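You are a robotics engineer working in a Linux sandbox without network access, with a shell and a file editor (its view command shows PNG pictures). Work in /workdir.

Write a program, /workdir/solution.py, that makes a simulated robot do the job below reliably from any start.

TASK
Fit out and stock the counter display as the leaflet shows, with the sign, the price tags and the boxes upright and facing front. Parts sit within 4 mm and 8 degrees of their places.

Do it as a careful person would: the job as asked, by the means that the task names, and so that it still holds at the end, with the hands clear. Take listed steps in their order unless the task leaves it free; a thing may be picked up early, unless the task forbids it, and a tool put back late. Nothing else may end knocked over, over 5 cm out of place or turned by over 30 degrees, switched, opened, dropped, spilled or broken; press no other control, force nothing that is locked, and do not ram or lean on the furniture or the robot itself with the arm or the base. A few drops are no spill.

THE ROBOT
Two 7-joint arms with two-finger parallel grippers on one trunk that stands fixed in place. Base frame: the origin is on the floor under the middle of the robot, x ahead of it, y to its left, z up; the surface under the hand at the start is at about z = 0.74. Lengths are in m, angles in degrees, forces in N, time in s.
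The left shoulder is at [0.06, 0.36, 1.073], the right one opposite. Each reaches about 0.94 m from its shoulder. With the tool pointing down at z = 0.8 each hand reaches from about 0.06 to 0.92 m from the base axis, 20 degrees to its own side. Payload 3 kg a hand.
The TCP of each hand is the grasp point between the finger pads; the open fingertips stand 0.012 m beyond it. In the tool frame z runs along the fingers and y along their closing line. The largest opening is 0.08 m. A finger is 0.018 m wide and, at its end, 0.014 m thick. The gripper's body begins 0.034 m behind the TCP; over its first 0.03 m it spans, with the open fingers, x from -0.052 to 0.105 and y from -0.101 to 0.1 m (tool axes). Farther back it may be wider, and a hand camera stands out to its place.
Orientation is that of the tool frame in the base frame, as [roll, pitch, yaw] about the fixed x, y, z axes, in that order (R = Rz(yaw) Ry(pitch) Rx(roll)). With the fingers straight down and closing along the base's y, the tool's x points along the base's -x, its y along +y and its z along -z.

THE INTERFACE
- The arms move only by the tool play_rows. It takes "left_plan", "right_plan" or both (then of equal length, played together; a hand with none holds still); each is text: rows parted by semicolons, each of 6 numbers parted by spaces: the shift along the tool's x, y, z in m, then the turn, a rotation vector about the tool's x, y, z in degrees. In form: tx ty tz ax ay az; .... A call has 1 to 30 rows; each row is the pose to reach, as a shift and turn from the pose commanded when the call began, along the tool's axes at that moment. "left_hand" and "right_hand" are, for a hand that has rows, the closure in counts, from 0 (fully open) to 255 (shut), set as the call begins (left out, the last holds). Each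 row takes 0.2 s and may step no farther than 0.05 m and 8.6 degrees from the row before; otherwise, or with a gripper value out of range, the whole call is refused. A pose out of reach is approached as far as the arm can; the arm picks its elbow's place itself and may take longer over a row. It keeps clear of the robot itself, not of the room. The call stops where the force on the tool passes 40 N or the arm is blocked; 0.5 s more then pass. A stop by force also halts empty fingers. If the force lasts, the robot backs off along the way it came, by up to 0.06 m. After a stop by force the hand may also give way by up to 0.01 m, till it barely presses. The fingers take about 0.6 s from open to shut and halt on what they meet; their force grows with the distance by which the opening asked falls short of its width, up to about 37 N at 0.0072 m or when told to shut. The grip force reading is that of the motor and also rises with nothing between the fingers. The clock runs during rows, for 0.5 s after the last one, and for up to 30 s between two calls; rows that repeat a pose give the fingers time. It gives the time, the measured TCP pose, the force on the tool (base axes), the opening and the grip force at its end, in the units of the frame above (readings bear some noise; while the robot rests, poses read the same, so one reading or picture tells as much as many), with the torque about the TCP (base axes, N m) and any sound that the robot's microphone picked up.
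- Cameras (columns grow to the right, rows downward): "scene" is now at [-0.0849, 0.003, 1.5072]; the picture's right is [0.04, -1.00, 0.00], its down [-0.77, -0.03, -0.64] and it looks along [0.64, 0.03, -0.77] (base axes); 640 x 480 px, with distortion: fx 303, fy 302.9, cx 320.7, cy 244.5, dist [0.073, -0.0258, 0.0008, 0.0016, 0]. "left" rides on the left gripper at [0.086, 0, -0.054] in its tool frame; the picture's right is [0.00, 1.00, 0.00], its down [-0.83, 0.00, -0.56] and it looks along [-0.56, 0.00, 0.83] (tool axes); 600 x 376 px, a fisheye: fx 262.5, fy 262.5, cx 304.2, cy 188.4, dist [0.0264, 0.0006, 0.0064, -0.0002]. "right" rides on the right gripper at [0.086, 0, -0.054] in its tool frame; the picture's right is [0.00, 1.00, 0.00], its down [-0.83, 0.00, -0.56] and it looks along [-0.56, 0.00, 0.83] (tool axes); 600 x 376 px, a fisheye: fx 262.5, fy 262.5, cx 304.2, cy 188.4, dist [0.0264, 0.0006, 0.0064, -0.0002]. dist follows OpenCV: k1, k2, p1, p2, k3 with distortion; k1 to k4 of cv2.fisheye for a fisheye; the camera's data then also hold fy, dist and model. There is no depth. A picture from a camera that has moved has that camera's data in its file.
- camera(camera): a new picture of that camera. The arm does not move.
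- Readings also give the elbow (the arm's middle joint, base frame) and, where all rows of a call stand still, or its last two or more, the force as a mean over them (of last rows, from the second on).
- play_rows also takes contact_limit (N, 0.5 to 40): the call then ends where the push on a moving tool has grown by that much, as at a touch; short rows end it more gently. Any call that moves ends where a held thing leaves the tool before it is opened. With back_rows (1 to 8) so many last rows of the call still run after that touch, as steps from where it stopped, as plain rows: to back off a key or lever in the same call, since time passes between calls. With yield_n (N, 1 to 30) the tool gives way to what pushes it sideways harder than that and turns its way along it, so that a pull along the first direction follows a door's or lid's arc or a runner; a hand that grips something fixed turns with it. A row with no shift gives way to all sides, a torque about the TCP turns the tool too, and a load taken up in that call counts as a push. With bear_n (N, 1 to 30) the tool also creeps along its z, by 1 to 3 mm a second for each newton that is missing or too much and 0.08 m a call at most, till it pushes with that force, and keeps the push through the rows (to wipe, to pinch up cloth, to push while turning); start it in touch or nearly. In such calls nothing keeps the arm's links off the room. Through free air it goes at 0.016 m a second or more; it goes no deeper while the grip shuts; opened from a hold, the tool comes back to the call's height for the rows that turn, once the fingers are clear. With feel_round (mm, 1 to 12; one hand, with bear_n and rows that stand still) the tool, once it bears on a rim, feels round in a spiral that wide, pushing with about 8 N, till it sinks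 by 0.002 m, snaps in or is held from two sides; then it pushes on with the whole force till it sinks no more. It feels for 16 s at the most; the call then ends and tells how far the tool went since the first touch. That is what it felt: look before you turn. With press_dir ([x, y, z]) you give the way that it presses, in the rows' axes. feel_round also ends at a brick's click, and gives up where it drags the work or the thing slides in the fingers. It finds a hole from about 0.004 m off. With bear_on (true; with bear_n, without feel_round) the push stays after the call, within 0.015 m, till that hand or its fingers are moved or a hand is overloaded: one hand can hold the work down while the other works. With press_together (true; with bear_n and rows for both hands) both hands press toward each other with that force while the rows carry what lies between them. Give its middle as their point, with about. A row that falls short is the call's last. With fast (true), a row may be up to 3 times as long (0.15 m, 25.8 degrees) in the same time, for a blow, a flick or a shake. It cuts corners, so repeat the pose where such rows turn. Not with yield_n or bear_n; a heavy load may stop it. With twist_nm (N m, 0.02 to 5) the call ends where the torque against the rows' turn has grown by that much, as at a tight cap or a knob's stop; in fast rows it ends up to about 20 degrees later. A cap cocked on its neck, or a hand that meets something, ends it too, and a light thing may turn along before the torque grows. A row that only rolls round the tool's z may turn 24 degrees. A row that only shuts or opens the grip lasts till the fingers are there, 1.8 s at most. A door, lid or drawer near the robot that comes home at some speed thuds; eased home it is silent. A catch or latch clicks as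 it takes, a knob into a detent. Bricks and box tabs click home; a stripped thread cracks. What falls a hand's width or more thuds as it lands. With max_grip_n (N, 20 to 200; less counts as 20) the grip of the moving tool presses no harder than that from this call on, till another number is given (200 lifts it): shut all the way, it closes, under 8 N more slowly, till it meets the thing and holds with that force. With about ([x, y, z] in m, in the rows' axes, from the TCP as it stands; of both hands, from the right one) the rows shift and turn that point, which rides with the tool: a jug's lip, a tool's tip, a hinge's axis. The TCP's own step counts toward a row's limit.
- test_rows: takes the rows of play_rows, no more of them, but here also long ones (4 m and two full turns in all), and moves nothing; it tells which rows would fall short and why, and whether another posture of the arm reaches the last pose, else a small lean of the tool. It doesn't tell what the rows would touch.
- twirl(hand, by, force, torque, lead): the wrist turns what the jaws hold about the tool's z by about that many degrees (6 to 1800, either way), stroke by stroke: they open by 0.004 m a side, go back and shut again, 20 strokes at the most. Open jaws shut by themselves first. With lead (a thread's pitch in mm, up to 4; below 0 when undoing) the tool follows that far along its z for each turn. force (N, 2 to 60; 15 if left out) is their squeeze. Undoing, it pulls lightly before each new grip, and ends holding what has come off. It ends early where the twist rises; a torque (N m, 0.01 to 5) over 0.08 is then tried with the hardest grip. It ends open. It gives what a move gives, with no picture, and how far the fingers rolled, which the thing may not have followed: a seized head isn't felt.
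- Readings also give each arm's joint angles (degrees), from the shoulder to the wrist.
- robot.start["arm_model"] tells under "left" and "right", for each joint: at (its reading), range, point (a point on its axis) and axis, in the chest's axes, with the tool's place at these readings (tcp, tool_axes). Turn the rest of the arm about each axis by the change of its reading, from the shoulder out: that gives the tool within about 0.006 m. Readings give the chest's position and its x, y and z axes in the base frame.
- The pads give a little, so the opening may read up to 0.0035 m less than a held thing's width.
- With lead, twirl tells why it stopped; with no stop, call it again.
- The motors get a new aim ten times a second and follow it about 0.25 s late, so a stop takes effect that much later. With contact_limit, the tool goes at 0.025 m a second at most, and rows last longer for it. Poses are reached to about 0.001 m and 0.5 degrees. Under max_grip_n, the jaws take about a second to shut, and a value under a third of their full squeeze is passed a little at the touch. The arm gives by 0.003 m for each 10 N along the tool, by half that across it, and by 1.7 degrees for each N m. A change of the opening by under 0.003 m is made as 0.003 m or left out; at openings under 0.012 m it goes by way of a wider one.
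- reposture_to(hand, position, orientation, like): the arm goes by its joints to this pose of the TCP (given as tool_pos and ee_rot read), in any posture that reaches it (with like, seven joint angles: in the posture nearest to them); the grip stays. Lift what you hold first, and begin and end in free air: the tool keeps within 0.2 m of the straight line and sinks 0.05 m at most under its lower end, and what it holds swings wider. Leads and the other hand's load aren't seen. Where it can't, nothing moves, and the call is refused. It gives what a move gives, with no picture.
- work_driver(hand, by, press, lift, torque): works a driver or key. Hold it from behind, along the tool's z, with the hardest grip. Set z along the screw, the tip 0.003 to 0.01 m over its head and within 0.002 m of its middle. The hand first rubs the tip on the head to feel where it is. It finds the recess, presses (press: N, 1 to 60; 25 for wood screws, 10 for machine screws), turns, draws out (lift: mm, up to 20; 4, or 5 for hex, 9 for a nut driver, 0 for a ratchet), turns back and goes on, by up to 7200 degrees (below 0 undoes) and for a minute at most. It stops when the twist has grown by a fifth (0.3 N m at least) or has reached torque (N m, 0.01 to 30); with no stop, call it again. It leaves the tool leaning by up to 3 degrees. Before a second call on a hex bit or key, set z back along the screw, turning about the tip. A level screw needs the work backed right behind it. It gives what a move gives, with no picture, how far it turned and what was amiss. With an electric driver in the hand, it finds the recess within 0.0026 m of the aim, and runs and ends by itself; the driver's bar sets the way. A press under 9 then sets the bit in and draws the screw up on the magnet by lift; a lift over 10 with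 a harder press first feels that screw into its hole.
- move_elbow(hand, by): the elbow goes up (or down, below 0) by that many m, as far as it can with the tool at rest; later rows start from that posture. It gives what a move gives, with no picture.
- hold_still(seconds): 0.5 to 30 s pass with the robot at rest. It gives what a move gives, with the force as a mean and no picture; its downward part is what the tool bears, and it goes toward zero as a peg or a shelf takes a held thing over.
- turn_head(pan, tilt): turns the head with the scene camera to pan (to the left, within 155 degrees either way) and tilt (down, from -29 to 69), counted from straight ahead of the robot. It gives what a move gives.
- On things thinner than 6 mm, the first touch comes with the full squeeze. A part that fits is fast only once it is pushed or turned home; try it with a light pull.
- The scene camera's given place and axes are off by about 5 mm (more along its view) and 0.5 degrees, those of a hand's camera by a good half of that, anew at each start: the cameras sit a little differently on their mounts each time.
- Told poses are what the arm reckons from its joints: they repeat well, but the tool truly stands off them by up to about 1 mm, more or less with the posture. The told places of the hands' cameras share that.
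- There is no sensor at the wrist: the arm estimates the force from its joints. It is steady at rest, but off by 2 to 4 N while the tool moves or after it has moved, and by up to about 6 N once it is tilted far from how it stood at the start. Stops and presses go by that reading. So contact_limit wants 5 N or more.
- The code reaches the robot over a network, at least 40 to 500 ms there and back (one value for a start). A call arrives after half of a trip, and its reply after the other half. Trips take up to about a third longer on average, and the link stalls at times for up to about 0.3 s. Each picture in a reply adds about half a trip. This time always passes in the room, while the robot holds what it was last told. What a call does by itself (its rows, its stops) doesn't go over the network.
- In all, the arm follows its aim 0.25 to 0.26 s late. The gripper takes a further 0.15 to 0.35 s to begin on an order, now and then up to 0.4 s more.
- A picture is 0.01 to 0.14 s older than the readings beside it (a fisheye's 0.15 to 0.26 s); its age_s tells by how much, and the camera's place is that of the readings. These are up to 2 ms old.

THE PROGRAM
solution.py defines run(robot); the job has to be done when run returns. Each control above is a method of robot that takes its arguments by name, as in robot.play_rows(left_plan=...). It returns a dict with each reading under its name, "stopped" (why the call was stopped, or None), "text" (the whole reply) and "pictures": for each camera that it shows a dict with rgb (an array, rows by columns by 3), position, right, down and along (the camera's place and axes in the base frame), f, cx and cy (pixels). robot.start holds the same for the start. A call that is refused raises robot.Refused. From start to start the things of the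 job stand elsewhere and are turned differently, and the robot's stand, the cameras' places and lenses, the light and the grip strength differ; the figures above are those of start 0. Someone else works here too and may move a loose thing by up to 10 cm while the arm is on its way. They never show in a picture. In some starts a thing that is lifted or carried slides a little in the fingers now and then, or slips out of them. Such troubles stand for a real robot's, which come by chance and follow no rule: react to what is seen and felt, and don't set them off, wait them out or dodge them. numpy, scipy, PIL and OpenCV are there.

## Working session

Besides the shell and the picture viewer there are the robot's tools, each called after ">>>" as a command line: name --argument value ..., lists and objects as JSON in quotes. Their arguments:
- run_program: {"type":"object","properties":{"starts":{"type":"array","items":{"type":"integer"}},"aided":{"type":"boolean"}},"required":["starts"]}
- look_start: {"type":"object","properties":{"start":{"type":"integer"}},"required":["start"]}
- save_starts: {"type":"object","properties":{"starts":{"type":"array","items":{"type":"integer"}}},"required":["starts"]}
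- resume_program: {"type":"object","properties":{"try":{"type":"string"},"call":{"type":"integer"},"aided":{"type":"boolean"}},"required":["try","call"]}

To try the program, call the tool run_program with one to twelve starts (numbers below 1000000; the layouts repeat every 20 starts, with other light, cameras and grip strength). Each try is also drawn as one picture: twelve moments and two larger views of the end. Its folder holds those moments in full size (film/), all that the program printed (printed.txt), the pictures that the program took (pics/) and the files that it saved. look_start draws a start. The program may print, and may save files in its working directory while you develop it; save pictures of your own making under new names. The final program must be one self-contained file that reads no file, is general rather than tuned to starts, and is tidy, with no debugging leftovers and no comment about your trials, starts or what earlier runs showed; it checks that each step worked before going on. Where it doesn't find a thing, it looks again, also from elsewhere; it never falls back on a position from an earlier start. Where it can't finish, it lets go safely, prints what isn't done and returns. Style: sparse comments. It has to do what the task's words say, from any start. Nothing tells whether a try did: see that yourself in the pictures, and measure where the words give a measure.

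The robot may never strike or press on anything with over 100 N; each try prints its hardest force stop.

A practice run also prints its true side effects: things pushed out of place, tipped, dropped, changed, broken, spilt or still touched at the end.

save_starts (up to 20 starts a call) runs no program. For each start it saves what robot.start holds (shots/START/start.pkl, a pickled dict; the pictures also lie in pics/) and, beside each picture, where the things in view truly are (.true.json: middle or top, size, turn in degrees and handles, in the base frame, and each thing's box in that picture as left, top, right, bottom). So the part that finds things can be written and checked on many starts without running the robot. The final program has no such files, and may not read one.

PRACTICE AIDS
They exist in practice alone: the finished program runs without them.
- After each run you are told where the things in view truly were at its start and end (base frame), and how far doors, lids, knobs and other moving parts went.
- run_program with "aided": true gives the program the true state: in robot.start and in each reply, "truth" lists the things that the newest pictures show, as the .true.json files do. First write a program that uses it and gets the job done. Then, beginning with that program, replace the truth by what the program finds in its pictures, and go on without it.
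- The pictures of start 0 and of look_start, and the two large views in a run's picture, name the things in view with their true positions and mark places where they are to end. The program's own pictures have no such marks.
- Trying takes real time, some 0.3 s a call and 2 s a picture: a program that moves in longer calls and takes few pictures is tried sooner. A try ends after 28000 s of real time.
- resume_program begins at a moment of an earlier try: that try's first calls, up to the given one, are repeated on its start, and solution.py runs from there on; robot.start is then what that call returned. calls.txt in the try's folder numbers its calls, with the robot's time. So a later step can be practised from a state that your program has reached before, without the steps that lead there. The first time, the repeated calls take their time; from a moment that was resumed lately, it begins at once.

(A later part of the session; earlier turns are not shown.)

>>> run_program --starts '[400,411,408,340,347,348,354,359,361,363,365,376]' --aided true

```text
start 400: the program ran to its end; ended at 1614 s after 744 calls; force stops 0; side effects: none; picture: runs/062_start400/film.png
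truly, at the start (base frame, m): counter display middle [0.699, -0.027, 0.797], turned 1.0 degrees; white price tag middle [0.353, -0.029, 0.779], turned -93.0 degrees; red price tag middle [0.366, 0.19, 0.779], turned -93.0 degrees; yellow price tag middle [0.347, -0.139, 0.779], turned -93.0 degrees; green price tag middle [0.359, 0.08, 0.779], turned -93.0 degrees; shelf divider middle [0.424, 0.197, 0.784], turned -93.0 degrees; shelf divider middle [0.404, -0.152, 0.784], turned -93.0 degrees; header sign middle [0.414, 0.022, 0.825], turned -93.0 degrees; mini cling film roll middle [0.412, 0.37, 0.767], turned 2.0 degrees; mini cling film roll middle [0.413, 0.458, 0.767], turned -2.0 degrees; mini cling film roll middle [0.413, 0.546, 0.767], turned 1.0 degrees; mini cling film box middle [0.637, 0.349, 0.766], turned 1.0 degrees; mini cling film box middle [0.637, 0.424, 0.766], turned -1.0 degrees; mini cling film box middle [0.638, 0.499, 0.766], turned 0.0 degrees; mini cling film box middle [0.638, 0.574, 0.766], turned -2.0 degrees; snack bag roll middle [0.418, -0.309, 0.767], turned -177.0 degrees
truly, at the end (base frame, m): counter display middle [0.698, -0.026, 0.797], turned 1.0 degrees; white price tag middle [0.588, -0.174, 0.777], turned 1.0 degrees; red price tag middle [0.814, -0.17, 0.777], turned 1.0 degrees; yellow price tag middle [0.585, -0.026, 0.838], turned 1.0 degrees; green price tag middle [0.811, -0.022, 0.838], turned 1.0 degrees; shelf divider middle [0.699, -0.099, 0.798], turned 91.0 degrees; shelf divider middle [0.697, 0.049, 0.859], turned -89.0 degrees; header sign middle [0.696, 0.121, 0.9], turned 1.0 degrees; mini cling film roll middle [0.586, -0.069, 0.787], turned -179.0 degrees; mini cling film roll middle [0.588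, -0.101, 0.821], turned -179.0 degrees; mini cling film roll middle [0.588, -0.133, 0.787], turned 1.0 degrees; mini cling film box middle [0.585, 0.015, 0.847], turned 1.0 degrees; mini cling film box middle [0.585, 0.077, 0.892], turned 1.0 degrees; mini cling film box middle [0.586, 0.017, 0.892], turned 1.0 degrees; mini cling film box middle [0.584, 0.078, 0.847], turned 1.0 degrees; snack bag roll middle [0.81, -0.065, 0.787], turned 1.0 degrees
The display is fitted out and stocked.

start 411: the program ran to its end; ended at 1446 s after 726 calls; force stops 0; side effects: none; picture: runs/062_start411/film.png
truly, at the start (base frame, m): counter display middle [0.632, 0.096, 0.797], turned -91.0 degrees; white price tag middle [0.373, 0.02, 0.779], turned -90.0 degrees; red price tag middle [0.373, 0.24, 0.779], turned -90.0 degrees; yellow price tag middle [0.373, -0.09, 0.779], turned -90.0 degrees; green price tag middle [0.373, 0.13, 0.779], turned -90.0 degrees; shelf divider middle [0.431, 0.25, 0.784], turned -90.0 degrees; shelf divider middle [0.431, -0.1, 0.784], turned -90.0 degrees; header sign middle [0.431, 0.075, 0.825], turned -90.0 degrees; mini cling film roll middle [0.469, 0.413, 0.767], turned 1.0 degrees; mini cling film roll middle [0.471, 0.501, 0.767], turned -3.0 degrees; mini cling film roll middle [0.473, 0.588, 0.767], turned 0.0 degrees; mini cling film box middle [0.694, 0.387, 0.766], turned 0.0 degrees; mini cling film box middle [0.695, 0.462, 0.766], turned -2.0 degrees; mini cling film box middle [0.697, 0.537, 0.766], turned -1.0 degrees; mini cling film box middle [0.699, 0.612, 0.766], turned -3.0 degrees; snack bag roll middle [0.464, -0.256, 0.767], turned -178.0 degrees
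truly, at the end (base frame, m): counter display middle [0.632, 0.096, 0.797], turned -91.0 degrees; white price tag middle [0.488, 0.211, 0.777], turned -91.0 degrees; red price tag middle [0.483, -0.013, 0.777], turned -91.0 degrees; yellow price tag middle [0.636, 0.209, 0.838], turned -91.0 degrees; green price tag middle [0.631, -0.017, 0.838], turned -91.0 degrees; shelf divider middle [0.558, 0.097, 0.798], turned -1.0 degrees; shelf divider middle [0.706, 0.094, 0.859], turned 179.0 degrees; header sign middle [0.779, 0.092, 0.9], turned -91.0 degrees; mini cling film roll middle [0.561, 0.209, 0.821], turned -91.0 degrees; mini cling film roll middle [0.529, 0.211, 0.787], turned -91.0 degrees; mini cling film roll middle [0.593, 0.21, 0.787], turned -91.0 degrees; mini cling film box middle [0.679, 0.209, 0.892], turned -92.0 degrees; mini cling film box middle [0.678, 0.208, 0.847], turned -91.0 degrees; mini cling film box middle [0.74, 0.206, 0.892], turned -91.0 degrees; mini cling film box middle [0.74, 0.206, 0.847], turned -92.0 degrees; snack bag roll middle [0.588, -0.015, 0.787], turned -91.0 degrees
The display is fitted out and stocked.

start 408: the program ran to its end; ended at 1505 s after 703 calls; force stops 0; side effects: none; picture: runs/062_start408/film.png
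truly, at the start (base frame, m): counter display middle [0.723, 0.112, 0.797], turned -8.0 degrees; white price tag middle [0.355, 0.069, 0.779], turned -91.0 degrees; red price tag middle [0.358, 0.289, 0.779], turned -91.0 degrees; yellow price tag middle [0.353, -0.041, 0.779], turned -91.0 degrees; green price tag middle [0.356, 0.179, 0.779], turned -91.0 degrees; shelf divider middle [0.416, 0.298, 0.784], turned -91.0 degrees; shelf divider middle [0.411, -0.052, 0.784], turned -91.0 degrees; header sign middle [0.414, 0.123, 0.825], turned -91.0 degrees; mini cling film roll middle [0.43, 0.453, 0.767], turned 4.0 degrees; mini cling film roll middle [0.426, 0.54, 0.767], turned 0.0 degrees; mini cling film roll middle [0.422, 0.628, 0.767], turned 3.0 degrees; mini cling film box middle [0.655, 0.442, 0.766], turned 3.0 degrees; mini cling film box middle [0.652, 0.517, 0.766], turned 1.0 degrees; mini cling film box middle [0.649, 0.592, 0.766], turned 3.0 degrees; mini cling film box middle [0.645, 0.667, 0.766], turned 1.0 degrees; snack bag roll middle [0.416, -0.204, 0.767], turned -180.0 degrees
truly, at the end (base frame, m): counter display middle [0.723, 0.112, 0.797], turned -8.0 degrees; white price tag middle [0.59, -0.016, 0.777], turned -8.0 degrees; red price tag middle [0.813, -0.049, 0.777], turned -8.0 degrees; yellow price tag middle [0.611, 0.13, 0.838], turned -8.0 degrees; green price tag middle [0.834, 0.098, 0.838], turned -8.0 degrees; shelf divider middle [0.734, 0.187, 0.859], turned -98.0 degrees; shelf divider middle [0.713, 0.04, 0.798], turned -98.0 degrees; header sign middle [0.745, 0.257, 0.9], turned -8.0 degrees; mini cling film roll middle [0.606, 0.087, 0.787], turned 172.0 degrees; mini cling film roll middle [0.602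, 0.055, 0.82], turned -8.0 degrees; mini cling film roll middle [0.598, 0.024, 0.787], turned -8.0 degrees; mini cling film box middle [0.626, 0.232, 0.847], turned -8.0 degrees; mini cling film box middle [0.628, 0.232, 0.892], turned -8.0 degrees; mini cling film box middle [0.618, 0.172, 0.892], turned -8.0 degrees; mini cling film box middle [0.618, 0.17, 0.847], turned -8.0 degrees; snack bag roll middle [0.819, -0.008, 0.787], turned -8.0 degrees
The display is fitted out and stocked.

start 340: the program ran to its end; ended at 1610 s after 754 calls; force stops 0; side effects: none; picture: runs/062_start340/film.png
truly, at the start (base frame, m): counter display middle [0.699, -0.027, 0.797], turned 1.0 degrees; white price tag middle [0.353, -0.029, 0.779], turned -93.0 degrees; red price tag middle [0.366, 0.19, 0.779], turned -93.0 degrees; yellow price tag middle [0.347, -0.139, 0.779], turned -93.0 degrees; green price tag middle [0.359, 0.08, 0.779], turned -93.0 degrees; shelf divider middle [0.424, 0.197, 0.784], turned -93.0 degrees; shelf divider middle [0.404, -0.153, 0.784], turned -93.0 degrees; header sign middle [0.414, 0.022, 0.825], turned -93.0 degrees; mini cling film roll middle [0.412, 0.369, 0.767], turned 2.0 degrees; mini cling film roll middle [0.413, 0.457, 0.767], turned -2.0 degrees; mini cling film roll middle [0.413, 0.545, 0.767], turned 1.0 degrees; mini cling film box middle [0.637, 0.348, 0.766], turned 1.0 degrees; mini cling film box middle [0.638, 0.423, 0.766], turned -1.0 degrees; mini cling film box middle [0.638, 0.498, 0.766], turned 0.0 degrees; mini cling film box middle [0.638, 0.573, 0.766], turned -2.0 degrees; snack bag roll middle [0.418, -0.309, 0.767], turned -177.0 degrees
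truly, at the end (base frame, m): counter display middle [0.698, -0.026, 0.797], turned 1.0 degrees; white price tag middle [0.587, -0.173, 0.777], turned 1.0 degrees; red price tag middle [0.813, -0.17, 0.777], turned 1.0 degrees; yellow price tag middle [0.586, -0.026, 0.838], turned 1.0 degrees; green price tag middle [0.811, -0.022, 0.838], turned 1.0 degrees; shelf divider middle [0.699, -0.098, 0.798], turned 91.0 degrees; shelf divider middle [0.697, 0.049, 0.859], turned -89.0 degrees; header sign middle [0.697, 0.121, 0.9], turned 1.0 degrees; mini cling film roll middle [0.586, -0.069, 0.787], turned -179.0 degrees; mini cling film roll middle [0.588, -0.132, 0.787], turned -179.0 degrees; mini cling film roll middle [0.586, -0.101, 0.821], turned 1.0 degrees; mini cling film box middle [0.583, 0.076, 0.847], turned 1.0 degrees; mini cling film box middle [0.584, 0.077, 0.892], turned 1.0 degrees; mini cling film box middle [0.586, 0.016, 0.892], turned 1.0 degrees; mini cling film box middle [0.586, 0.014, 0.847], turned 1.0 degrees; snack bag roll middle [0.813, -0.066, 0.787], turned 1.0 degrees
The display is fitted out and stocked.

start 347: the program ran to its end; ended at 2316 s after 974 calls; force stops 0; side effects: none; picture: runs/062_start347/film.png
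truly, at the start (base frame, m): counter display middle [0.741, 0.135, 0.797], turned 2.0 degrees; white price tag middle [0.305, 0.07, 0.779], turned -89.0 degrees; red price tag middle [0.302, 0.29, 0.779], turned -89.0 degrees; yellow price tag middle [0.306, -0.04, 0.779], turned -89.0 degrees; green price tag middle [0.303, 0.18, 0.779], turned -89.0 degrees; shelf divider middle [0.36, 0.301, 0.784], turned -89.0 degrees; shelf divider middle [0.364, -0.049, 0.784], turned -89.0 degrees; header sign middle [0.362, 0.126, 0.825], turned -89.0 degrees; mini cling film roll middle [0.401, 0.456, 0.767], turned 1.0 degrees; mini cling film roll middle [0.403, 0.544, 0.767], turned -3.0 degrees; mini cling film roll middle [0.405, 0.632, 0.767], turned 0.0 degrees; mini cling film box middle [0.626, 0.43, 0.766], turned 0.0 degrees; mini cling film box middle [0.627, 0.505, 0.766], turned -2.0 degrees; mini cling film box middle [0.629, 0.58, 0.766], turned -1.0 degrees; mini cling film box middle [0.631, 0.655, 0.766], turned -3.0 degrees; snack bag roll middle [0.467, -0.212, 0.767], turned -177.0 degrees
truly, at the end (base frame, m): counter display middle [0.74, 0.136, 0.797], turned 2.0 degrees; white price tag middle [0.632, -0.014, 0.777], turned 2.0 degrees; red price tag middle [0.857, -0.006, 0.777], turned 2.0 degrees; yellow price tag middle [0.627, 0.134, 0.838], turned 2.0 degrees; green price tag middle [0.853, 0.142, 0.838], turned 2.0 degrees; shelf divider middle [0.738, 0.21, 0.859], turned 92.0 degrees; shelf divider middle [0.743, 0.063, 0.798], turned -88.0 degrees; header sign middle [0.736, 0.283, 0.9], turned 2.0 degrees; mini cling film roll middle [0.631, 0.027, 0.787], turned -178.0 degrees; mini cling film roll middle [0.631, 0.059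, 0.821], turned 2.0 degrees; mini cling film roll middle [0.63, 0.091, 0.787], turned 2.0 degrees; mini cling film box middle [0.623, 0.237, 0.847], turned 2.0 degrees; mini cling film box middle [0.625, 0.237, 0.892], turned 2.0 degrees; mini cling film box middle [0.628, 0.176, 0.892], turned 2.0 degrees; mini cling film box middle [0.627, 0.175, 0.847], turned 2.0 degrees; snack bag roll middle [0.853, 0.098, 0.787], turned -178.0 degrees
green tag: stopped in row 10 (left hand): the held thing left the tool; the commanded pose is now the measured one
box, front: stopped in row 5 (left hand): the held thing left the tool; the commanded pose is now the measured one
The display is fitted out and stocked.

start 348: the program ran to its end; ended at 2115 s after 909 calls; force stops 0; side effects: none; picture: runs/062_start348/film.png
truly, at the start (base frame, m): counter display middle [0.723, 0.112, 0.797], turned -8.0 degrees; white price tag middle [0.355, 0.069, 0.779], turned -91.0 degrees; red price tag middle [0.358, 0.289, 0.779], turned -91.0 degrees; yellow price tag middle [0.353, -0.041, 0.779], turned -91.0 degrees; green price tag middle [0.356, 0.179, 0.779], turned -91.0 degrees; shelf divider middle [0.416, 0.298, 0.784], turned -91.0 degrees; shelf divider middle [0.411, -0.052, 0.784], turned -91.0 degrees; header sign middle [0.414, 0.123, 0.825], turned -91.0 degrees; mini cling film roll middle [0.43, 0.453, 0.767], turned 4.0 degrees; mini cling film roll middle [0.426, 0.54, 0.767], turned 0.0 degrees; mini cling film roll middle [0.422, 0.628, 0.767], turned 3.0 degrees; mini cling film box middle [0.655, 0.442, 0.766], turned 3.0 degrees; mini cling film box middle [0.652, 0.517, 0.766], turned 1.0 degrees; mini cling film box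 middle [0.649, 0.592, 0.766], turned 3.0 degrees; mini cling film box middle [0.645, 0.667, 0.766], turned 1.0 degrees; snack bag roll middle [0.416, -0.204, 0.767], turned -180.0 degrees
truly, at the end (base frame, m): counter display middle [0.723, 0.112, 0.797], turned -8.0 degrees; white price tag middle [0.59, -0.016, 0.777], turned -8.0 degrees; red price tag middle [0.813, -0.049, 0.777], turned -9.0 degrees; yellow price tag middle [0.611, 0.13, 0.838], turned -8.0 degrees; green price tag middle [0.835, 0.098, 0.838], turned -8.0 degrees; shelf divider middle [0.734, 0.187, 0.859], turned -98.0 degrees; shelf divider middle [0.713, 0.04, 0.798], turned -98.0 degrees; header sign middle [0.745, 0.257, 0.9], turned -8.0 degrees; mini cling film roll middle [0.607, 0.087, 0.787], turned 172.0 degrees; mini cling film roll middle [0.602, 0.055, 0.821], turned -8.0 degrees; mini cling film roll middle [0.596, 0.024, 0.787], turned -8.0 degrees; mini cling film box middle [0.625, 0.231, 0.847], turned -8.0 degrees; mini cling film box middle [0.627, 0.233, 0.892], turned -8.0 degrees; mini cling film box middle [0.618, 0.172, 0.892], turned -8.0 degrees; mini cling film box middle [0.617, 0.17, 0.847], turned -8.0 degrees; snack bag roll middle [0.824, 0.023, 0.821], turned -8.0 degrees
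red roll, front: the fingers met something
red roll, front: no hand can take it there
red roll, front: no hand can take it there
red roll, front: no hand can take it there
red roll, front: no hand can take it there
red roll, front: no hand can take it there
red roll, front: no hand can take it there
red roll, front: no hand can take it there
Not done: red roll, front

start 354: the program ran to its end; ended at 1361 s after 686 calls; force stops 0; side effects: none; picture: runs/062_start354/film.png
truly, at the start (base frame, m): counter display middle [0.69, 0.01, 0.797], turned -91.0 degrees; white price tag middle [0.431, -0.029, 0.779], turned -90.0 degrees; red price tag middle [0.431, 0.191, 0.779], turned -90.0 degrees; yellow price tag middle [0.431, -0.139, 0.779], turned -90.0 degrees; green price tag middle [0.431, 0.081, 0.779], turned -90.0 degrees; shelf divider middle [0.489, 0.202, 0.784], turned -90.0 degrees; shelf divider middle [0.489, -0.148, 0.784], turned -90.0 degrees; header sign middle [0.489, 0.027, 0.825], turned -90.0 degrees; mini cling film roll middle [0.515, 0.365, 0.767], turned 1.0 degrees; mini cling film roll middle [0.517, 0.453, 0.767], turned -3.0 degrees; mini cling film roll middle [0.518, 0.541, 0.767], turned 0.0 degrees; mini cling film box middle [0.74, 0.341, 0.766], turned 0.0 degrees; mini cling film box middle [0.741, 0.416, 0.766], turned -2.0 degrees; mini cling film box middle [0.742, 0.491, 0.766], turned 0.0 degrees; mini cling film box middle [0.744, 0.566, 0.766], turned -2.0 degrees; snack bag roll middle [0.528, -0.3, 0.767], turned -179.0 degrees
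truly, at the end (base frame, m): counter display middle [0.69, 0.01, 0.797], turned -91.0 degrees; white price tag middle [0.546, 0.125, 0.777], turned -91.0 degrees; red price tag middle [0.542, -0.101, 0.777], turned -91.0 degrees; yellow price tag middle [0.694, 0.122, 0.838], turned -91.0 degrees; green price tag middle [0.69, -0.103, 0.838], turned -91.0 degrees; shelf divider middle [0.765, 0.008, 0.859], turned -1.0 degrees; shelf divider middle [0.617, 0.011, 0.798], turned 179.0 degrees; header sign middle [0.837, 0.007, 0.9], turned -91.0 degrees; mini cling film roll middle [0.587, 0.125, 0.787], turned 89.0 degrees; mini cling film roll middle [0.619, 0.124, 0.82], turned -91.0 degrees; mini cling film roll middle [0.65, 0.123, 0.787], turned -91.0 degrees; mini cling film box middle [0.737, 0.122, 0.892], turned -91.0 degrees; mini cling film box middle [0.737, 0.122, 0.847], turned -91.0 degrees; mini cling film box middle [0.797, 0.121, 0.892], turned -91.0 degrees; snack bag roll middle [0.615, -0.102, 0.821], turned -91.0 degrees; snack bag roll middle [0.583, -0.1, 0.787], turned -91.0 degrees
The display is fitted out and stocked.

start 359: the program ran to its end; ended at 1714 s after 777 calls; force stops 0; side effects: none; picture: runs/062_start359/film.png
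truly, at the start (base frame, m): counter display middle [0.706, 0.05, 0.797], turned -91.0 degrees; white price tag middle [0.433, -0.024, 0.779], turned -83.0 degrees; red price tag middle [0.408, 0.194, 0.779], turned -83.0 degrees; yellow price tag middle [0.446, -0.134, 0.779], turned -83.0 degrees; green price tag middle [0.421, 0.085, 0.779], turned -83.0 degrees; shelf divider middle [0.465, 0.211, 0.784], turned -83.0 degrees; shelf divider middle [0.505, -0.137, 0.784], turned -83.0 degrees; header sign middle [0.485, 0.037, 0.825], turned -83.0 degrees; mini cling film roll middle [0.515, 0.374, 0.767], turned 2.0 degrees; mini cling film roll middle [0.515, 0.462, 0.767], turned -2.0 degrees; mini cling film roll middle [0.515, 0.55, 0.767], turned 1.0 degrees; mini cling film box middle [0.74, 0.354, 0.766], turned 1.0 degrees; mini cling film box middle [0.74, 0.429, 0.766], turned -1.0 degrees; mini cling film box middle [0.74, 0.504, 0.766], turned 1.0 degrees; mini cling film box middle [0.74, 0.579, 0.766], turned -1.0 degrees; snack bag roll middle [0.566, -0.327, 0.767], turned -179.0 degrees
truly, at the end (base frame, m): counter display middle [0.706, 0.05, 0.797], turned -91.0 degrees; white price tag middle [0.561, 0.165, 0.777], turned -91.0 degrees; red price tag middle [0.558, -0.061, 0.777], turned -91.0 degrees; yellow price tag middle [0.709, 0.163, 0.838], turned -91.0 degrees; green price tag middle [0.706, -0.062, 0.838], turned -91.0 degrees; shelf divider middle [0.78, 0.049, 0.859], turned 0.0 degrees; shelf divider middle [0.633, 0.051, 0.798], turned 179.0 degrees; header sign middle [0.853, 0.047, 0.9], turned -91.0 degrees; mini cling film roll middle [0.666, 0.163, 0.787], turned -91.0 degrees; mini cling film roll middle [0.634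, 0.164, 0.82], turned -91.0 degrees; mini cling film roll middle [0.602, 0.164, 0.787], turned -91.0 degrees; mini cling film box middle [0.751, 0.163, 0.847], turned -91.0 degrees; mini cling film box middle [0.811, 0.162, 0.892], turned -91.0 degrees; mini cling film box middle [0.75, 0.162, 0.892], turned -91.0 degrees; mini cling film box middle [0.814, 0.161, 0.847], turned -91.0 degrees; snack bag roll middle [0.599, -0.061, 0.787], turned -91.0 degrees
upper divider: stopped in row 12 (left hand): the held thing left the tool; the commanded pose is now the measured one
top box, back: stopped in row 5 (left hand): the held thing left the tool; the commanded pose is now the measured one
The display is fitted out and stocked.

start 361: the program ran to its end; ended at 1555 s after 707 calls; force stops 0; side effects: none; picture: runs/062_start361/film.png
truly, at the start (base frame, m): counter display middle [0.605, 0.03, 0.797], turned -95.0 degrees; white price tag middle [0.304, -0.023, 0.779], turned -92.0 degrees; red price tag middle [0.313, 0.196, 0.779], turned -92.0 degrees; yellow price tag middle [0.3, -0.133, 0.779], turned -92.0 degrees; green price tag middle [0.309, 0.087, 0.779], turned -92.0 degrees; shelf divider middle [0.371, 0.204, 0.784], turned -92.0 degrees; shelf divider middle [0.357, -0.146, 0.784], turned -92.0 degrees; header sign middle [0.364, 0.029, 0.825], turned -92.0 degrees; mini cling film roll middle [0.432, 0.364, 0.767], turned 2.0 degrees; mini cling film roll middle [0.432, 0.452, 0.767], turned -2.0 degrees; mini cling film roll middle [0.432, 0.54, 0.767], turned 1.0 degrees; mini cling film box middle [0.657, 0.343, 0.766], turned 1.0 degrees; mini cling film box middle [0.657, 0.418, 0.766], turned -1.0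 degrees; mini cling film box middle [0.657, 0.493, 0.766], turned 0.0 degrees; mini cling film box middle [0.657, 0.568, 0.766], turned -2.0 degrees; snack bag roll middle [0.513, -0.305, 0.767], turned -176.0 degrees
truly, at the end (base frame, m): counter display middle [0.605, 0.03, 0.797], turned -95.0 degrees; white price tag middle [0.469, 0.155, 0.777], turned -95.0 degrees; red price tag middle [0.45, -0.07, 0.777], turned -95.0 degrees; yellow price tag middle [0.616, 0.142, 0.838], turned -95.0 degrees; green price tag middle [0.598, -0.082, 0.838], turned -95.0 degrees; shelf divider middle [0.532, 0.036, 0.798], turned -4.0 degrees; shelf divider middle [0.68, 0.025, 0.859], turned 175.0 degrees; header sign middle [0.752, 0.018, 0.9], turned -95.0 degrees; mini cling film roll middle [0.573, 0.146, 0.787], turned -95.0 degrees; mini cling film roll middle [0.509, 0.151, 0.787], turned 85.0 degrees; mini cling film roll middle [0.541, 0.148, 0.82], turned -95.0 degrees; mini cling film box middle [0.658, 0.139, 0.847], turned -94.0 degrees; mini cling film box middle [0.72, 0.135, 0.892], turned -95.0 degrees; mini cling film box middle [0.658, 0.139, 0.892], turned -94.0 degrees; mini cling film box middle [0.719, 0.134, 0.847], turned -95.0 degrees; snack bag roll middle [0.555, -0.078, 0.787], turned -95.0 degrees
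The display is fitted out and stocked.

start 363: the program ran to its end; ended at 1582 s after 807 calls; force stops 0; side effects: none; picture: runs/062_start363/film.png
truly, at the start (base frame, m): counter display middle [0.675, 0.076, 0.797], turned -90.0 degrees; white price tag middle [0.371, 0.005, 0.779], turned -94.0 degrees; red price tag middle [0.385, 0.224, 0.779], turned -94.0 degrees; yellow price tag middle [0.364, -0.105, 0.779], turned -94.0 degrees; green price tag middle [0.378, 0.115, 0.779], turned -94.0 degrees; shelf divider middle [0.443, 0.231, 0.784], turned -94.0 degrees; shelf divider middle [0.421, -0.119, 0.784], turned -94.0 degrees; header sign middle [0.432, 0.056, 0.825], turned -94.0 degrees; mini cling film roll middle [0.47, 0.405, 0.767], turned 6.0 degrees; mini cling film roll middle [0.465, 0.492, 0.767], turned 2.0 degrees; mini cling film roll middle [0.459, 0.58, 0.767], turned 5.0 degrees; mini cling film box middle [0.696, 0.398, 0.766], turned 5.0 degrees; mini cling film box middle [0.691, 0.473, 0.766], turned 3.0 degrees; mini cling film box middle [0.687, 0.548, 0.766], turned 4.0 degrees; mini cling film box middle [0.682, 0.623, 0.766], turned 2.0 degrees; snack bag roll middle [0.529, -0.272, 0.767], turned -178.0 degrees
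truly, at the end (base frame, m): counter display middle [0.675, 0.076, 0.797], turned -90.0 degrees; white price tag middle [0.528, 0.189, 0.777], turned -89.0 degrees; red price tag middle [0.53, -0.036, 0.777], turned -90.0 degrees; yellow price tag middle [0.677, 0.188, 0.838], turned -90.0 degrees; green price tag middle [0.678, -0.037, 0.838], turned -90.0 degrees; shelf divider middle [0.749, 0.077, 0.859], turned 0.0 degrees; shelf divider middle [0.603, 0.076, 0.798], turned -180.0 degrees; header sign middle [0.822, 0.076, 0.9], turned -90.0 degrees; mini cling film roll middle [0.602, 0.188, 0.82], turned 90.0 degrees; mini cling film roll middle [0.57, 0.187, 0.787], turned -90.0 degrees; mini cling film roll middle [0.633, 0.189, 0.787], turned -90.0 degrees; mini cling film box middle [0.72, 0.19, 0.892], turned -90.0 degrees; mini cling film box middle [0.716, 0.188, 0.847], turned -90.0 degrees; mini cling film box middle [0.781, 0.189, 0.892], turned -89.0 degrees; snack bag roll middle [0.634, -0.038, 0.787], turned -90.0 degrees; snack bag roll middle [0.602, -0.037, 0.82], turned -90.0 degrees
The display is fitted out and stocked.

start 365: the program ran to its end; ended at 1545 s after 732 calls; force stops 0; side effects: none; picture: runs/062_start365/film.png
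truly, at the start (base frame, m): counter display middle [0.577, 0.054, 0.797], turned -91.0 degrees; white price tag middle [0.316, -0.004, 0.779], turned -88.0 degrees; red price tag middle [0.309, 0.216, 0.779], turned -88.0 degrees; yellow price tag middle [0.319, -0.114, 0.779], turned -88.0 degrees; green price tag middle [0.312, 0.106, 0.779], turned -88.0 degrees; shelf divider middle [0.367, 0.228, 0.784], turned -88.0 degrees; shelf divider middle [0.378, -0.122, 0.784], turned -88.0 degrees; header sign middle [0.372, 0.053, 0.825], turned -88.0 degrees; mini cling film roll middle [0.414, 0.41, 0.767], turned 0.0 degrees; mini cling film roll middle [0.417, 0.498, 0.767], turned -4.0 degrees; mini cling film roll middle [0.42, 0.586, 0.767], turned -1.0 degrees; mini cling film box middle [0.639, 0.382, 0.766], turned -1.0 degrees; mini cling film box middle [0.641, 0.457, 0.766], turned -3.0 degrees; mini cling film box middle [0.643, 0.532, 0.766], turned -1.0 degrees; mini cling film box middle [0.646, 0.607, 0.766], turned -3.0 degrees; snack bag roll middle [0.452, -0.283, 0.767], turned -178.0 degrees
truly, at the end (base frame, m): counter display middle [0.578, 0.054, 0.797], turned -91.0 degrees; white price tag middle [0.434, 0.17, 0.777], turned -91.0 degrees; red price tag middle [0.429, -0.055, 0.777], turned -91.0 degrees; yellow price tag middle [0.582, 0.167, 0.838], turned -91.0 degrees; green price tag middle [0.577, -0.059, 0.838], turned -91.0 degrees; shelf divider middle [0.504, 0.055, 0.798], turned -1.0 degrees; shelf divider middle [0.653, 0.052, 0.859], turned -1.0 degrees; header sign middle [0.724, 0.05, 0.9], turned -91.0 degrees; mini cling film roll middle [0.538, 0.167, 0.787], turned -91.0 degrees; mini cling film roll middle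 [0.507, 0.168, 0.821], turned -91.0 degrees; mini cling film roll middle [0.475, 0.168, 0.787], turned -91.0 degrees; mini cling film box middle [0.623, 0.166, 0.892], turned -91.0 degrees; mini cling film box middle [0.624, 0.167, 0.847], turned -91.0 degrees; mini cling film box middle [0.686, 0.163, 0.892], turned -91.0 degrees; mini cling film box middle [0.686, 0.164, 0.847], turned -91.0 degrees; snack bag roll middle [0.533, -0.057, 0.787], turned -91.0 degrees
silver roll, back: there is no free way
The display is fitted out and stocked.

start 376: the program ran to its end; ended at 1527 s after 700 calls; force stops 0; side effects: none; picture: runs/062_start376/film.png
truly, at the start (base frame, m): counter display middle [0.635, 0.084, 0.797], turned -92.0 degrees; white price tag middle [0.354, 0.019, 0.779], turned -88.0 degrees; red price tag middle [0.347, 0.239, 0.779], turned -88.0 degrees; yellow price tag middle [0.357, -0.091, 0.779], turned -88.0 degrees; green price tag middle [0.35, 0.129, 0.779], turned -88.0 degrees; shelf divider middle [0.405, 0.251, 0.784], turned -88.0 degrees; shelf divider middle [0.415, -0.099, 0.784], turned -88.0 degrees; header sign middle [0.41, 0.076, 0.825], turned -88.0 degrees; mini cling film roll middle [0.465, 0.417, 0.767], turned 1.0 degrees; mini cling film roll middle [0.467, 0.505, 0.767], turned -3.0 degrees; mini cling film roll middle [0.469, 0.593, 0.767], turned 0.0 degrees; mini cling film box middle [0.689, 0.391, 0.766], turned 0.0 degrees; mini cling film box middle [0.691, 0.466, 0.766], turned -2.0 degrees; mini cling film box middle [0.693, 0.541, 0.766], turned -1.0 degrees; mini cling film box middle [0.695, 0.616, 0.766], turned -3.0 degrees; snack bag roll middle [0.478, -0.27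, 0.767], turned -177.0 degrees
truly, at the end (base frame, m): counter display middle [0.635, 0.084, 0.797], turned -92.0 degrees; white price tag middle [0.494, 0.202, 0.777], turned -92.0 degrees; red price tag middle [0.484, -0.022, 0.777], turned -92.0 degrees; yellow price tag middle [0.641, 0.196, 0.838], turned -92.0 degrees; green price tag middle [0.632, -0.028, 0.838], turned -92.0 degrees; shelf divider middle [0.561, 0.087, 0.798], turned -2.0 degrees; shelf divider middle [0.71, 0.081, 0.859], turned 178.0 degrees; header sign middle [0.782, 0.077, 0.9], turned -93.0 degrees; mini cling film roll middle [0.566, 0.198, 0.82], turned -92.0 degrees; mini cling film roll middle [0.534, 0.202, 0.787], turned -92.0 degrees; mini cling film roll middle [0.598, 0.199, 0.787], turned -92.0 degrees; mini cling film box middle [0.685, 0.195, 0.892], turned -92.0 degrees; mini cling film box middle [0.684, 0.195, 0.847], turned -92.0 degrees; mini cling film box middle [0.746, 0.192, 0.892], turned -92.0 degrees; mini cling film box middle [0.744, 0.192, 0.847], turned -92.0 degrees; snack bag roll middle [0.589, -0.028, 0.787], turned -92.0 degrees
The display is fitted out and stocked.
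```

```bash
cd /workdir; grep FINAL runs/062_*/log.txt | cut -c1-140; awk '/^red roll, front/{p=1} p' runs/062_start348/log.txt | grep -v -E "reposture|hold_still" | head -60 | cut -c1-170
```

```text
runs/062_start340/log.txt:FINAL 2 unseen; box, front [1.2 -2.0 0.1]; sign [1.6 -0.3 1.0]
runs/062_start347/log.txt:FINAL 2 unseen; top box, front [2.0 0.0 0.3]; sign [1.4 -0.3 1.2]
runs/062_start348/log.txt:FINAL 2 unseen; box, back [-1.4 -1.7 0.2]; box, front [-0.7 -1.7 0.2]
runs/062_start354/log.txt:FINAL 2 unseen; red tag [1.1 -0.3 -0.6]; sign [0.4 -0.3 1.2]
runs/062_start359/log.txt:FINAL 2 unseen; sign [1.6 -0.3 1.1]; red roll, front [-0.5 -1.8 0.3]
runs/062_start361/log.txt:FINAL 2 unseen; white tag [-1.4 0.3 -0.8]; top box, back [-1.2 0.8 0.1]
runs/062_start363/log.txt:FINAL 2 unseen; box, front [0.8 -2.2 0.1]; top box, front [-1.2 1.8 0.1]
runs/062_start365/log.txt:FINAL 2 unseen; sign [1.4 -1.3 1.1]; red tag [-0.9 -1.4 -0.7]
runs/062_start376/log.txt:FINAL 2 unseen; silver roll, front [-1.3 -1.6 0.2]; silver roll, top [1.4 -0.5 -0.8]
runs/062_start400/log.txt:FINAL 2 unseen; top box, front [1.4 1.2 0.4]; top box, back [1.6 -0.3 0.4]
runs/062_start408/log.txt:FINAL 2 unseen; sign [1.3 -0.6 1.1]; top box, back [1.5 -0.1 0.2]
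runs/062_start411/log.txt:FINAL 2 unseen; top box, front [-1.5 0.5 0.3]; sign [0.9 -0.2 1.2]
red roll, front: r c4.2 s-55 cam-1 ln-2 rl17 rel[-4 11] t=1503
  pre p132 #685 sup0.91 [-1.3 -1.2 -0.1 0.0 -0.0 0.0] e1.00 
  near p133 #691 sup0.91 [0.1 0.5 -0.1 0.0 0.0 0.0] e0.88 
  gripped p134 #697 op41.8 F[0.6 -0.6 -0.5]  d[0.0 -0.0 0.0 0.0 0.0 -0.0]
  slide p135 #699 m0.97 [0.0 0.0 0.0]
  watch p135 #699 op41.8 F[0.4 0.7 -2.7]  d[0.0 -0.0 0.0 0.0 0.0 -0.0]
  slide p136 #702 m0.86 [0.0 0.0 0.0]
  watch p136 #702 op41.8 F[0.8 -0.7 -1.5]  d[0.0 -0.0 0.0 0.0 0.0 -0.0]
  sight p136 #702 sup0.61/228 [3.0 -1.0 -0.4 -0.1]
  down p136 #706 short0.4 F[0.0 -0.6 -0.9]  q[19 61 8 66 11 46 24]
  post p137 #711 sup0.80 [3.2 -0.0 0.0 0.0 -0.3 -0.1] e0.41 
  again p138 #713 sup0.92 [4.3 0.0 0.3 -0.0 0.2 0.0] e0.96 
  note p138 #713 off [4.0 0.1 0.3 -0.0 0.2 0.0] 
red roll, front: r c12.8 s-57 cam-1 ln-3 rl21 rel[-6 9] t=1566
  post p139 #715 sup0.92 [0.4 -0.1 -0.1 0.0 0.0 0.0] e1.00 
  near p140 #721 sup0.90 [0.0 -0.3 -0.1 -0.0 -0.0 -0.0] e0.58 
  note p140 #723 SETBACK the fingers met something
  post p141 #726 sup0.92 [-0.0 0.4 -0.1 -0.0 -0.0 -0.0] e1.00 
  post p142 #728 sup0.93 [0.0 -0.4 -0.1 -0.0 -0.0 0.0] e1.00 
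  note p142 #728 off [4.4 0.0 -0.1 -0.0 0.1 0.0] 
  note p142 #728 SETBACK no hand can take it there
  post p143 #730 sup0.93 [0.2 0.5 -0.1 -0.0 0.0 -0.1] e1.00 
  post p144 #732 sup0.94 [0.2 -0.4 -0.1 -0.0 -0.1 0.0] e1.00 
  note p144 #732 off [4.7 0.1 -0.3 -0.0 0.0 -0.0] 
  note p144 #732 SETBACK no hand can take it there
  post p145 #734 sup0.93 [0.2 0.4 -0.1 -0.0 -0.1 0.0] e1.00 
  post p146 #736 sup0.92 [-0.2 -0.4 -0.1 -0.0 -0.0 0.0] e1.00 
  note p146 #736 off [4.6 0.1 -0.5 -0.0 -0.1 -0.0] 
  note p146 #736 SETBACK no hand can take it there
  post p147 #738 sup0.92 [0.1 0.3 -0.1 0.0 -0.0 -0.0] e1.00 
  post p148 #740 sup0.93 [0.0 -0.3 -0.1 -0.0 0.0 0.0] e1.00 
  note p148 #740 off [4.8 0.2 -0.7 -0.0 -0.1 -0.0] 
  note p148 #740 SETBACK no hand can take it there
  post p149 #742 sup0.94 [0.2 0.3 -0.1 -0.0 -0.0 -0.0] e1.00 
  post p150 #744 sup0.94 [0.1 -0.4 -0.1 -0.0 -0.1 0.0] e1.00 
  note p150 #744 off [5.2 0.1 -0.9 -0.0 -0.2 -0.0] 
  note p150 #744 SETBACK no hand can take it there
  post p151 #746 sup0.93 [-0.1 0.4 -0.1 0.0 -0.0 -0.0] e1.00 
  post p152 #748 sup0.96 [0.1 -0.4 -0.1 -0.0 -0.1 0.0] e1.00 
  note p152 #748 off [5.2 0.1 -1.0 -0.0 -0.3 -0.0] 
  note p152 #748 SETBACK no hand can take it there
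  post p153 #750 sup0.93 [-0.2 0.5 -0.1 -0.0 -0.0 -0.0] e1.00 
  post p154 #752 sup0.94 [0.1 -0.7 -0.1 -0.0 -0.0 0.0] e1.00 
  note p154 #752 off [5.1 -0.1 -1.2 -0.0 -0.3 -0.0] 
  note p154 #752 SETBACK no hand can take it there
  post p155 #754 sup0.92 [0.3 0.7 -0.1 -0.0 -0.1 -0.1] e1.00 
  post p156 #756 sup0.95 [-0.2 -0.6 -0.1 -0.0 -0.0 0.1] e1.00 
  note p156 #756 off [5.2 -0.1 -1.4 -0.0 -0.4 -0.0] 
silver roll, back: l c6.1 s-69 cam-1 ln2 rl34 rel[-9 11] t=1802
  pre p157 #765 sup0.94 [-1.5 0.6 -0.0 -0.0 -0.0 0.0] e0.77 true[2.1 0.4 0.2] y-0 t75
  near p158 #771 sup0.96 [-0.2 0.3 0.1 -0.0 0.0 -0.0] e0.79 true[2.3 0.1 0.2] y-0 t75
  gripped p159 #777 op45.6 F[1.1 -1.8 -0.1] true[1.9 -0.6 0.3] y-0 t75 d[0.0 -0.0 0.0 0.0 0.0 -0.0]
  slide p160 #779 m0.98 [0.0 0.0 0.0]
  watch p160 #779 op45.6 F[0.7 -1.1 -3.8] true[1.3 -0.5 -0.0] y-0 t75 d[0.0 -0.0 0.0 0.0 0.0 -0.0]
  slide p161 #782 m0.90 [0.0 0.0 0.0]
  watch p161 #782 op45.6 F[0.2 0.3 -2.5] true[-0.2 0.8 -0.2] y-0 t112 d[0.0 -0.0 0.0 0.0 0.0 -0.0]
  sight p161 #782 sup0.67/589 [0.5 0.6 0.0 -0.2]
  down p161 #786 short1.6 F[-0.9 3.1 2.4]  q[15 37 24 112 -51 63 65]
  post p162 #793 sup0.94 [1.3 0.5 0.1 0.0 -0.2 -0.1] e0.72 true[-0.2 -1.1 0.2] y0 t87
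  note p162 #793 off [1.3 0.4 0.1 0.0 -0.2 -0.1] true[1.1 -0.7 0.3] y0 t87
```

```bash
cd /workdir; grep -B6 -A12 "no free way" runs/062_start365/log.txt | grep -v -E "reposture|hold_still" | head -40| cut -c1-170; grep -A22 "STOP" runs/062_start347/log.txt | grep -v -E "reposture|hold_still| down | sight | watch " | head -24 | cut -c1-170;  grep -A12 "STOP" runs/062_start359/log.txt | grep -v -E "reposture|hold_still| down | sight | watch " | head -10 | cut -c1-170
```

```text
  pre p114 #569 sup0.96 [-2.6 0.9 0.1 -0.0 0.0 -0.0] e0.95 true[1.0 -0.1 0.2] y-0 t75
  near p115 #572 sup0.94 [0.8 -0.5 -0.0 -0.0 -0.0 0.0] e0.75 true[0.1 0.4 0.2] y-0 t75
  gripped p116 #578 op45.6 F[0.8 0.4 1.7] true[0.9 -0.6 0.2] y1 t75 d[0.0 0.0 0.0 -0.0 0.0 -0.0]
  slide p117 #580 m0.97 [-0.0 -0.1 0.1]
  watch p117 #580 op45.6 F[0.3 -0.1 -0.4] true[0.7 0.0 -0.7] y-0 t75 d[0.0 0.0 0.0 -0.0 0.0 -0.0]
  note p117 #580 CARRY <run_path>.Setback: there is no free way
  slide p118 #583 m0.98 [-0.0 -0.1 0.2]
  watch p118 #583 op45.6 F[-1.2 -0.7 0.1] true[1.0 -0.6 0.1] y-0 t75 d[0.0 0.0 0.0 -0.0 0.0 -0.0]
  down p118 #588 short1.7 F[0.8 -1.0 0.6]  q[-6 20 -2 153 -5 2 -182]
  note p118 #590 SETBACK there is no free way
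  pre p119 #594 sup0.99 [1.0 -1.4 0.0 0.0 0.0 0.3] e1.00 true[-1.0 0.4 0.1] y-1 t75
  pre p120 #596 sup0.97 [-0.0 -0.4 0.0 -0.0 -0.1 -0.1] e1.00 true[-0.6 0.7 0.2] y-0 t90
  pre p121 #598 sup0.91 [0.0 -0.2 0.1 -0.0 -0.1 0.1] e1.00 true[-1.1 0.6 0.1] y-0 t45
silver roll, back: r c11.8 s-69 cam-1 ln0 rl34 rel[-7 11] t=1232
  pre p122 #602 sup0.96 [-0.5 0.2 -0.1 0.0 0.2 0.1] e1.00 true[-0.5 0.2 0.3] y-1 t75
  near p123 #608 sup0.88 [-0.6 0.5 -0.1 0.0 -0.0 0.0] e0.95 true[0.1 -0.2 0.4] y-1 t75
  gripped p124 #614 op45.9 F[0.5 -2.0 0.2] true[-0.4 -0.2 0.2] y0 t76 d[0.0 -0.0 0.0 0.0 -0.0 0.0]
  slide p125 #616 m0.96 [-0.1 -0.4 0.6]
  watch p125 #616 op45.9 F[-0.2 -2.3 -1.7] true[-0.4 -0.0 -1.6] y0 t76 d[0.0 -0.0 0.0 0.0 -0.0 0.0]
  slide p126 #620 m0.86 [-0.1 -0.3 1.2]
  watch p126 #620 op45.9 F[1.0 1.1 -0.2] true[0.7 1.0 -1.3] y0 t52 d[0.0 -0.0 0.0 0.0 -0.0 0.0]
  sight p126 #620 sup0.65/550 [0.2 -0.0 -0.6 -0.0]
   #236 STOP stopped in row 10 (left hand): the held thing left the tool; the commanded pose is now the measured one
   #236 ['heard: thud']
  note p46 #236 CARRY <run_path>.Setback: stopped in row 10 (left hand): the held thing left the tool; the commanded pose is now the measured one
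  hunt p49 #258 sup0.78 [89.7 27.5 -135.6 92.2 -39.7 8.3] e0.92 true[1.1 -0.8 -2.3] y-0 t90 th91 n166
  note p49 #258 SETBACK stopped in row 10 (left hand): the held thing left the tool; the commanded pose is now the measured one
  again p52 #265 sup0.95 [0.2 -0.1 0.3 -0.1 -0.1 -0.3] e0.90 true[0.9 -1.0 -2.3] y-0 t90 th-89 n231
green tag: r c25.7 s-0 cam-1 ln0 rl78 relPINCH ax0 [-0 -8 22] [0.10 0.97 -0.20] t=546
  again p55 #283 sup0.83 [-0.2 0.0 -0.2 0.2 0.1 0.2] e0.91 true[1.0 -0.8 -2.3] y-0 t90 th-88 n203
  near p56 #292 sup0.83 [1.0 1.0 -0.1 -0.0 0.0 -0.2] e0.64 true[-0.0 -0.8 -1.2] y-0 t90 th-88 n118
  note p56 #293 PINCH [-0.5 -0.5 2.3 -0.1 0.1 0.1] [0.2 -2.1 1.7]
--
   #507 STOP stopped in row 5 (left hand): the held thing left the tool; the commanded pose is now the measured one
  note p94 #507 CARRY <run_path>.Setback: stopped in row 5 (left hand): the held thing left the tool; the commanded pose is now the measured one
  note p95 #513 scan box [0.63 0.65 0.77]
  note p95 #513 SETBACK stopped in row 5 (left hand): the held thing left the tool; the commanded pose is now the measured one
  pre p96 #515 sup0.97 [0.1 -0.0 0.0 -0.0 0.0 0.0] e0.90 true[-0.5 0.1 -0.3] y-0 t0
  pre p97 #517 sup0.91 [0.3 0.2 0.2 0.0 -0.1 0.1] e0.75 true[-1.0 -0.0 -0.5] y0 t0
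  pre p99 #521 sup0.98 [0.5 0.1 -0.0 -0.0 -0.2 -0.0] e0.94 true[-0.8 0.3 -0.3] y0 t0
box, front: l c7.1 s-33 cam-1 ln0 rl0 rel[0 22] t=1169
  pre p100 #523 sup0.98 [0.0 -0.0 -0.1 0.0 -0.0 -0.0] e0.94 true[-0.9 0.3 -0.2] y0 t0
  near p101 #529 sup1.00 [1.2 -0.3 0.1 0.0 0.0 -0.0] e1.00 true[-2.1 0.6 -0.3] y0 t0
  gripped p102 #535 op44.9 F[0.9 -0.3 0.9] true[-0.8 0.5 -0.2] y0 t0 d[0.0 -0.0 -0.0 0.0 -0.0 -0.0]
  slide p103 #537 m0.96 [0.0 0.0 0.0]
  slide p104 #540 m0.95 [-0.0 -0.0 0.1]
   #47 STOP stopped in row 12 (left hand): the held thing left the tool; the commanded pose is now the measured one
   #47 ['heard: thud']
  note p15 #47 CARRY <run_path>.Setback: stopped in row 12 (left hand): the held thing left the tool; the commanded pose is now the measured one
  hunt p18 #60 sup0.99 [67.2 3.4 -240.8 95.3 -17.5 -11.6] e0.96 true[1.4 0.5 -2.1] y-0 t83 th96 n280
  note p18 #60 SETBACK stopped in row 12 (left hand): the held thing left the tool; the commanded pose is now the measured one
  pre p19 #62 sup0.96 [-0.4 -0.3 -0.1 -0.0 0.0 -0.3] e0.97 true[0.6 -0.5 0.1] y0 t0
  again p22 #72 sup0.98 [0.4 0.7 -0.3 1.4 0.0 -0.2] e0.95 true[0.9 0.7 -1.4] y-0 t83 th-82 n341
upper divider: l c14.3 s15 cam+1 ln-7 rl90 relPINCH ax2 [15 -4 0] [-0.11 0.99 -0.02] t=178
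  again p25 #79 sup1.00 [-0.1 0.1 -0.0 -0.4 -0.0 -0.2] e0.99 true[1.0 0.7 -1.3] y-0 t83 th-83 n351
  near p26 #85 sup1.00 [-1.2 1.1 -0.1 -0.0 0.0 0.2] e1.00 true[2.2 0.7 -0.1] y-0 t83 th-83 n250
```

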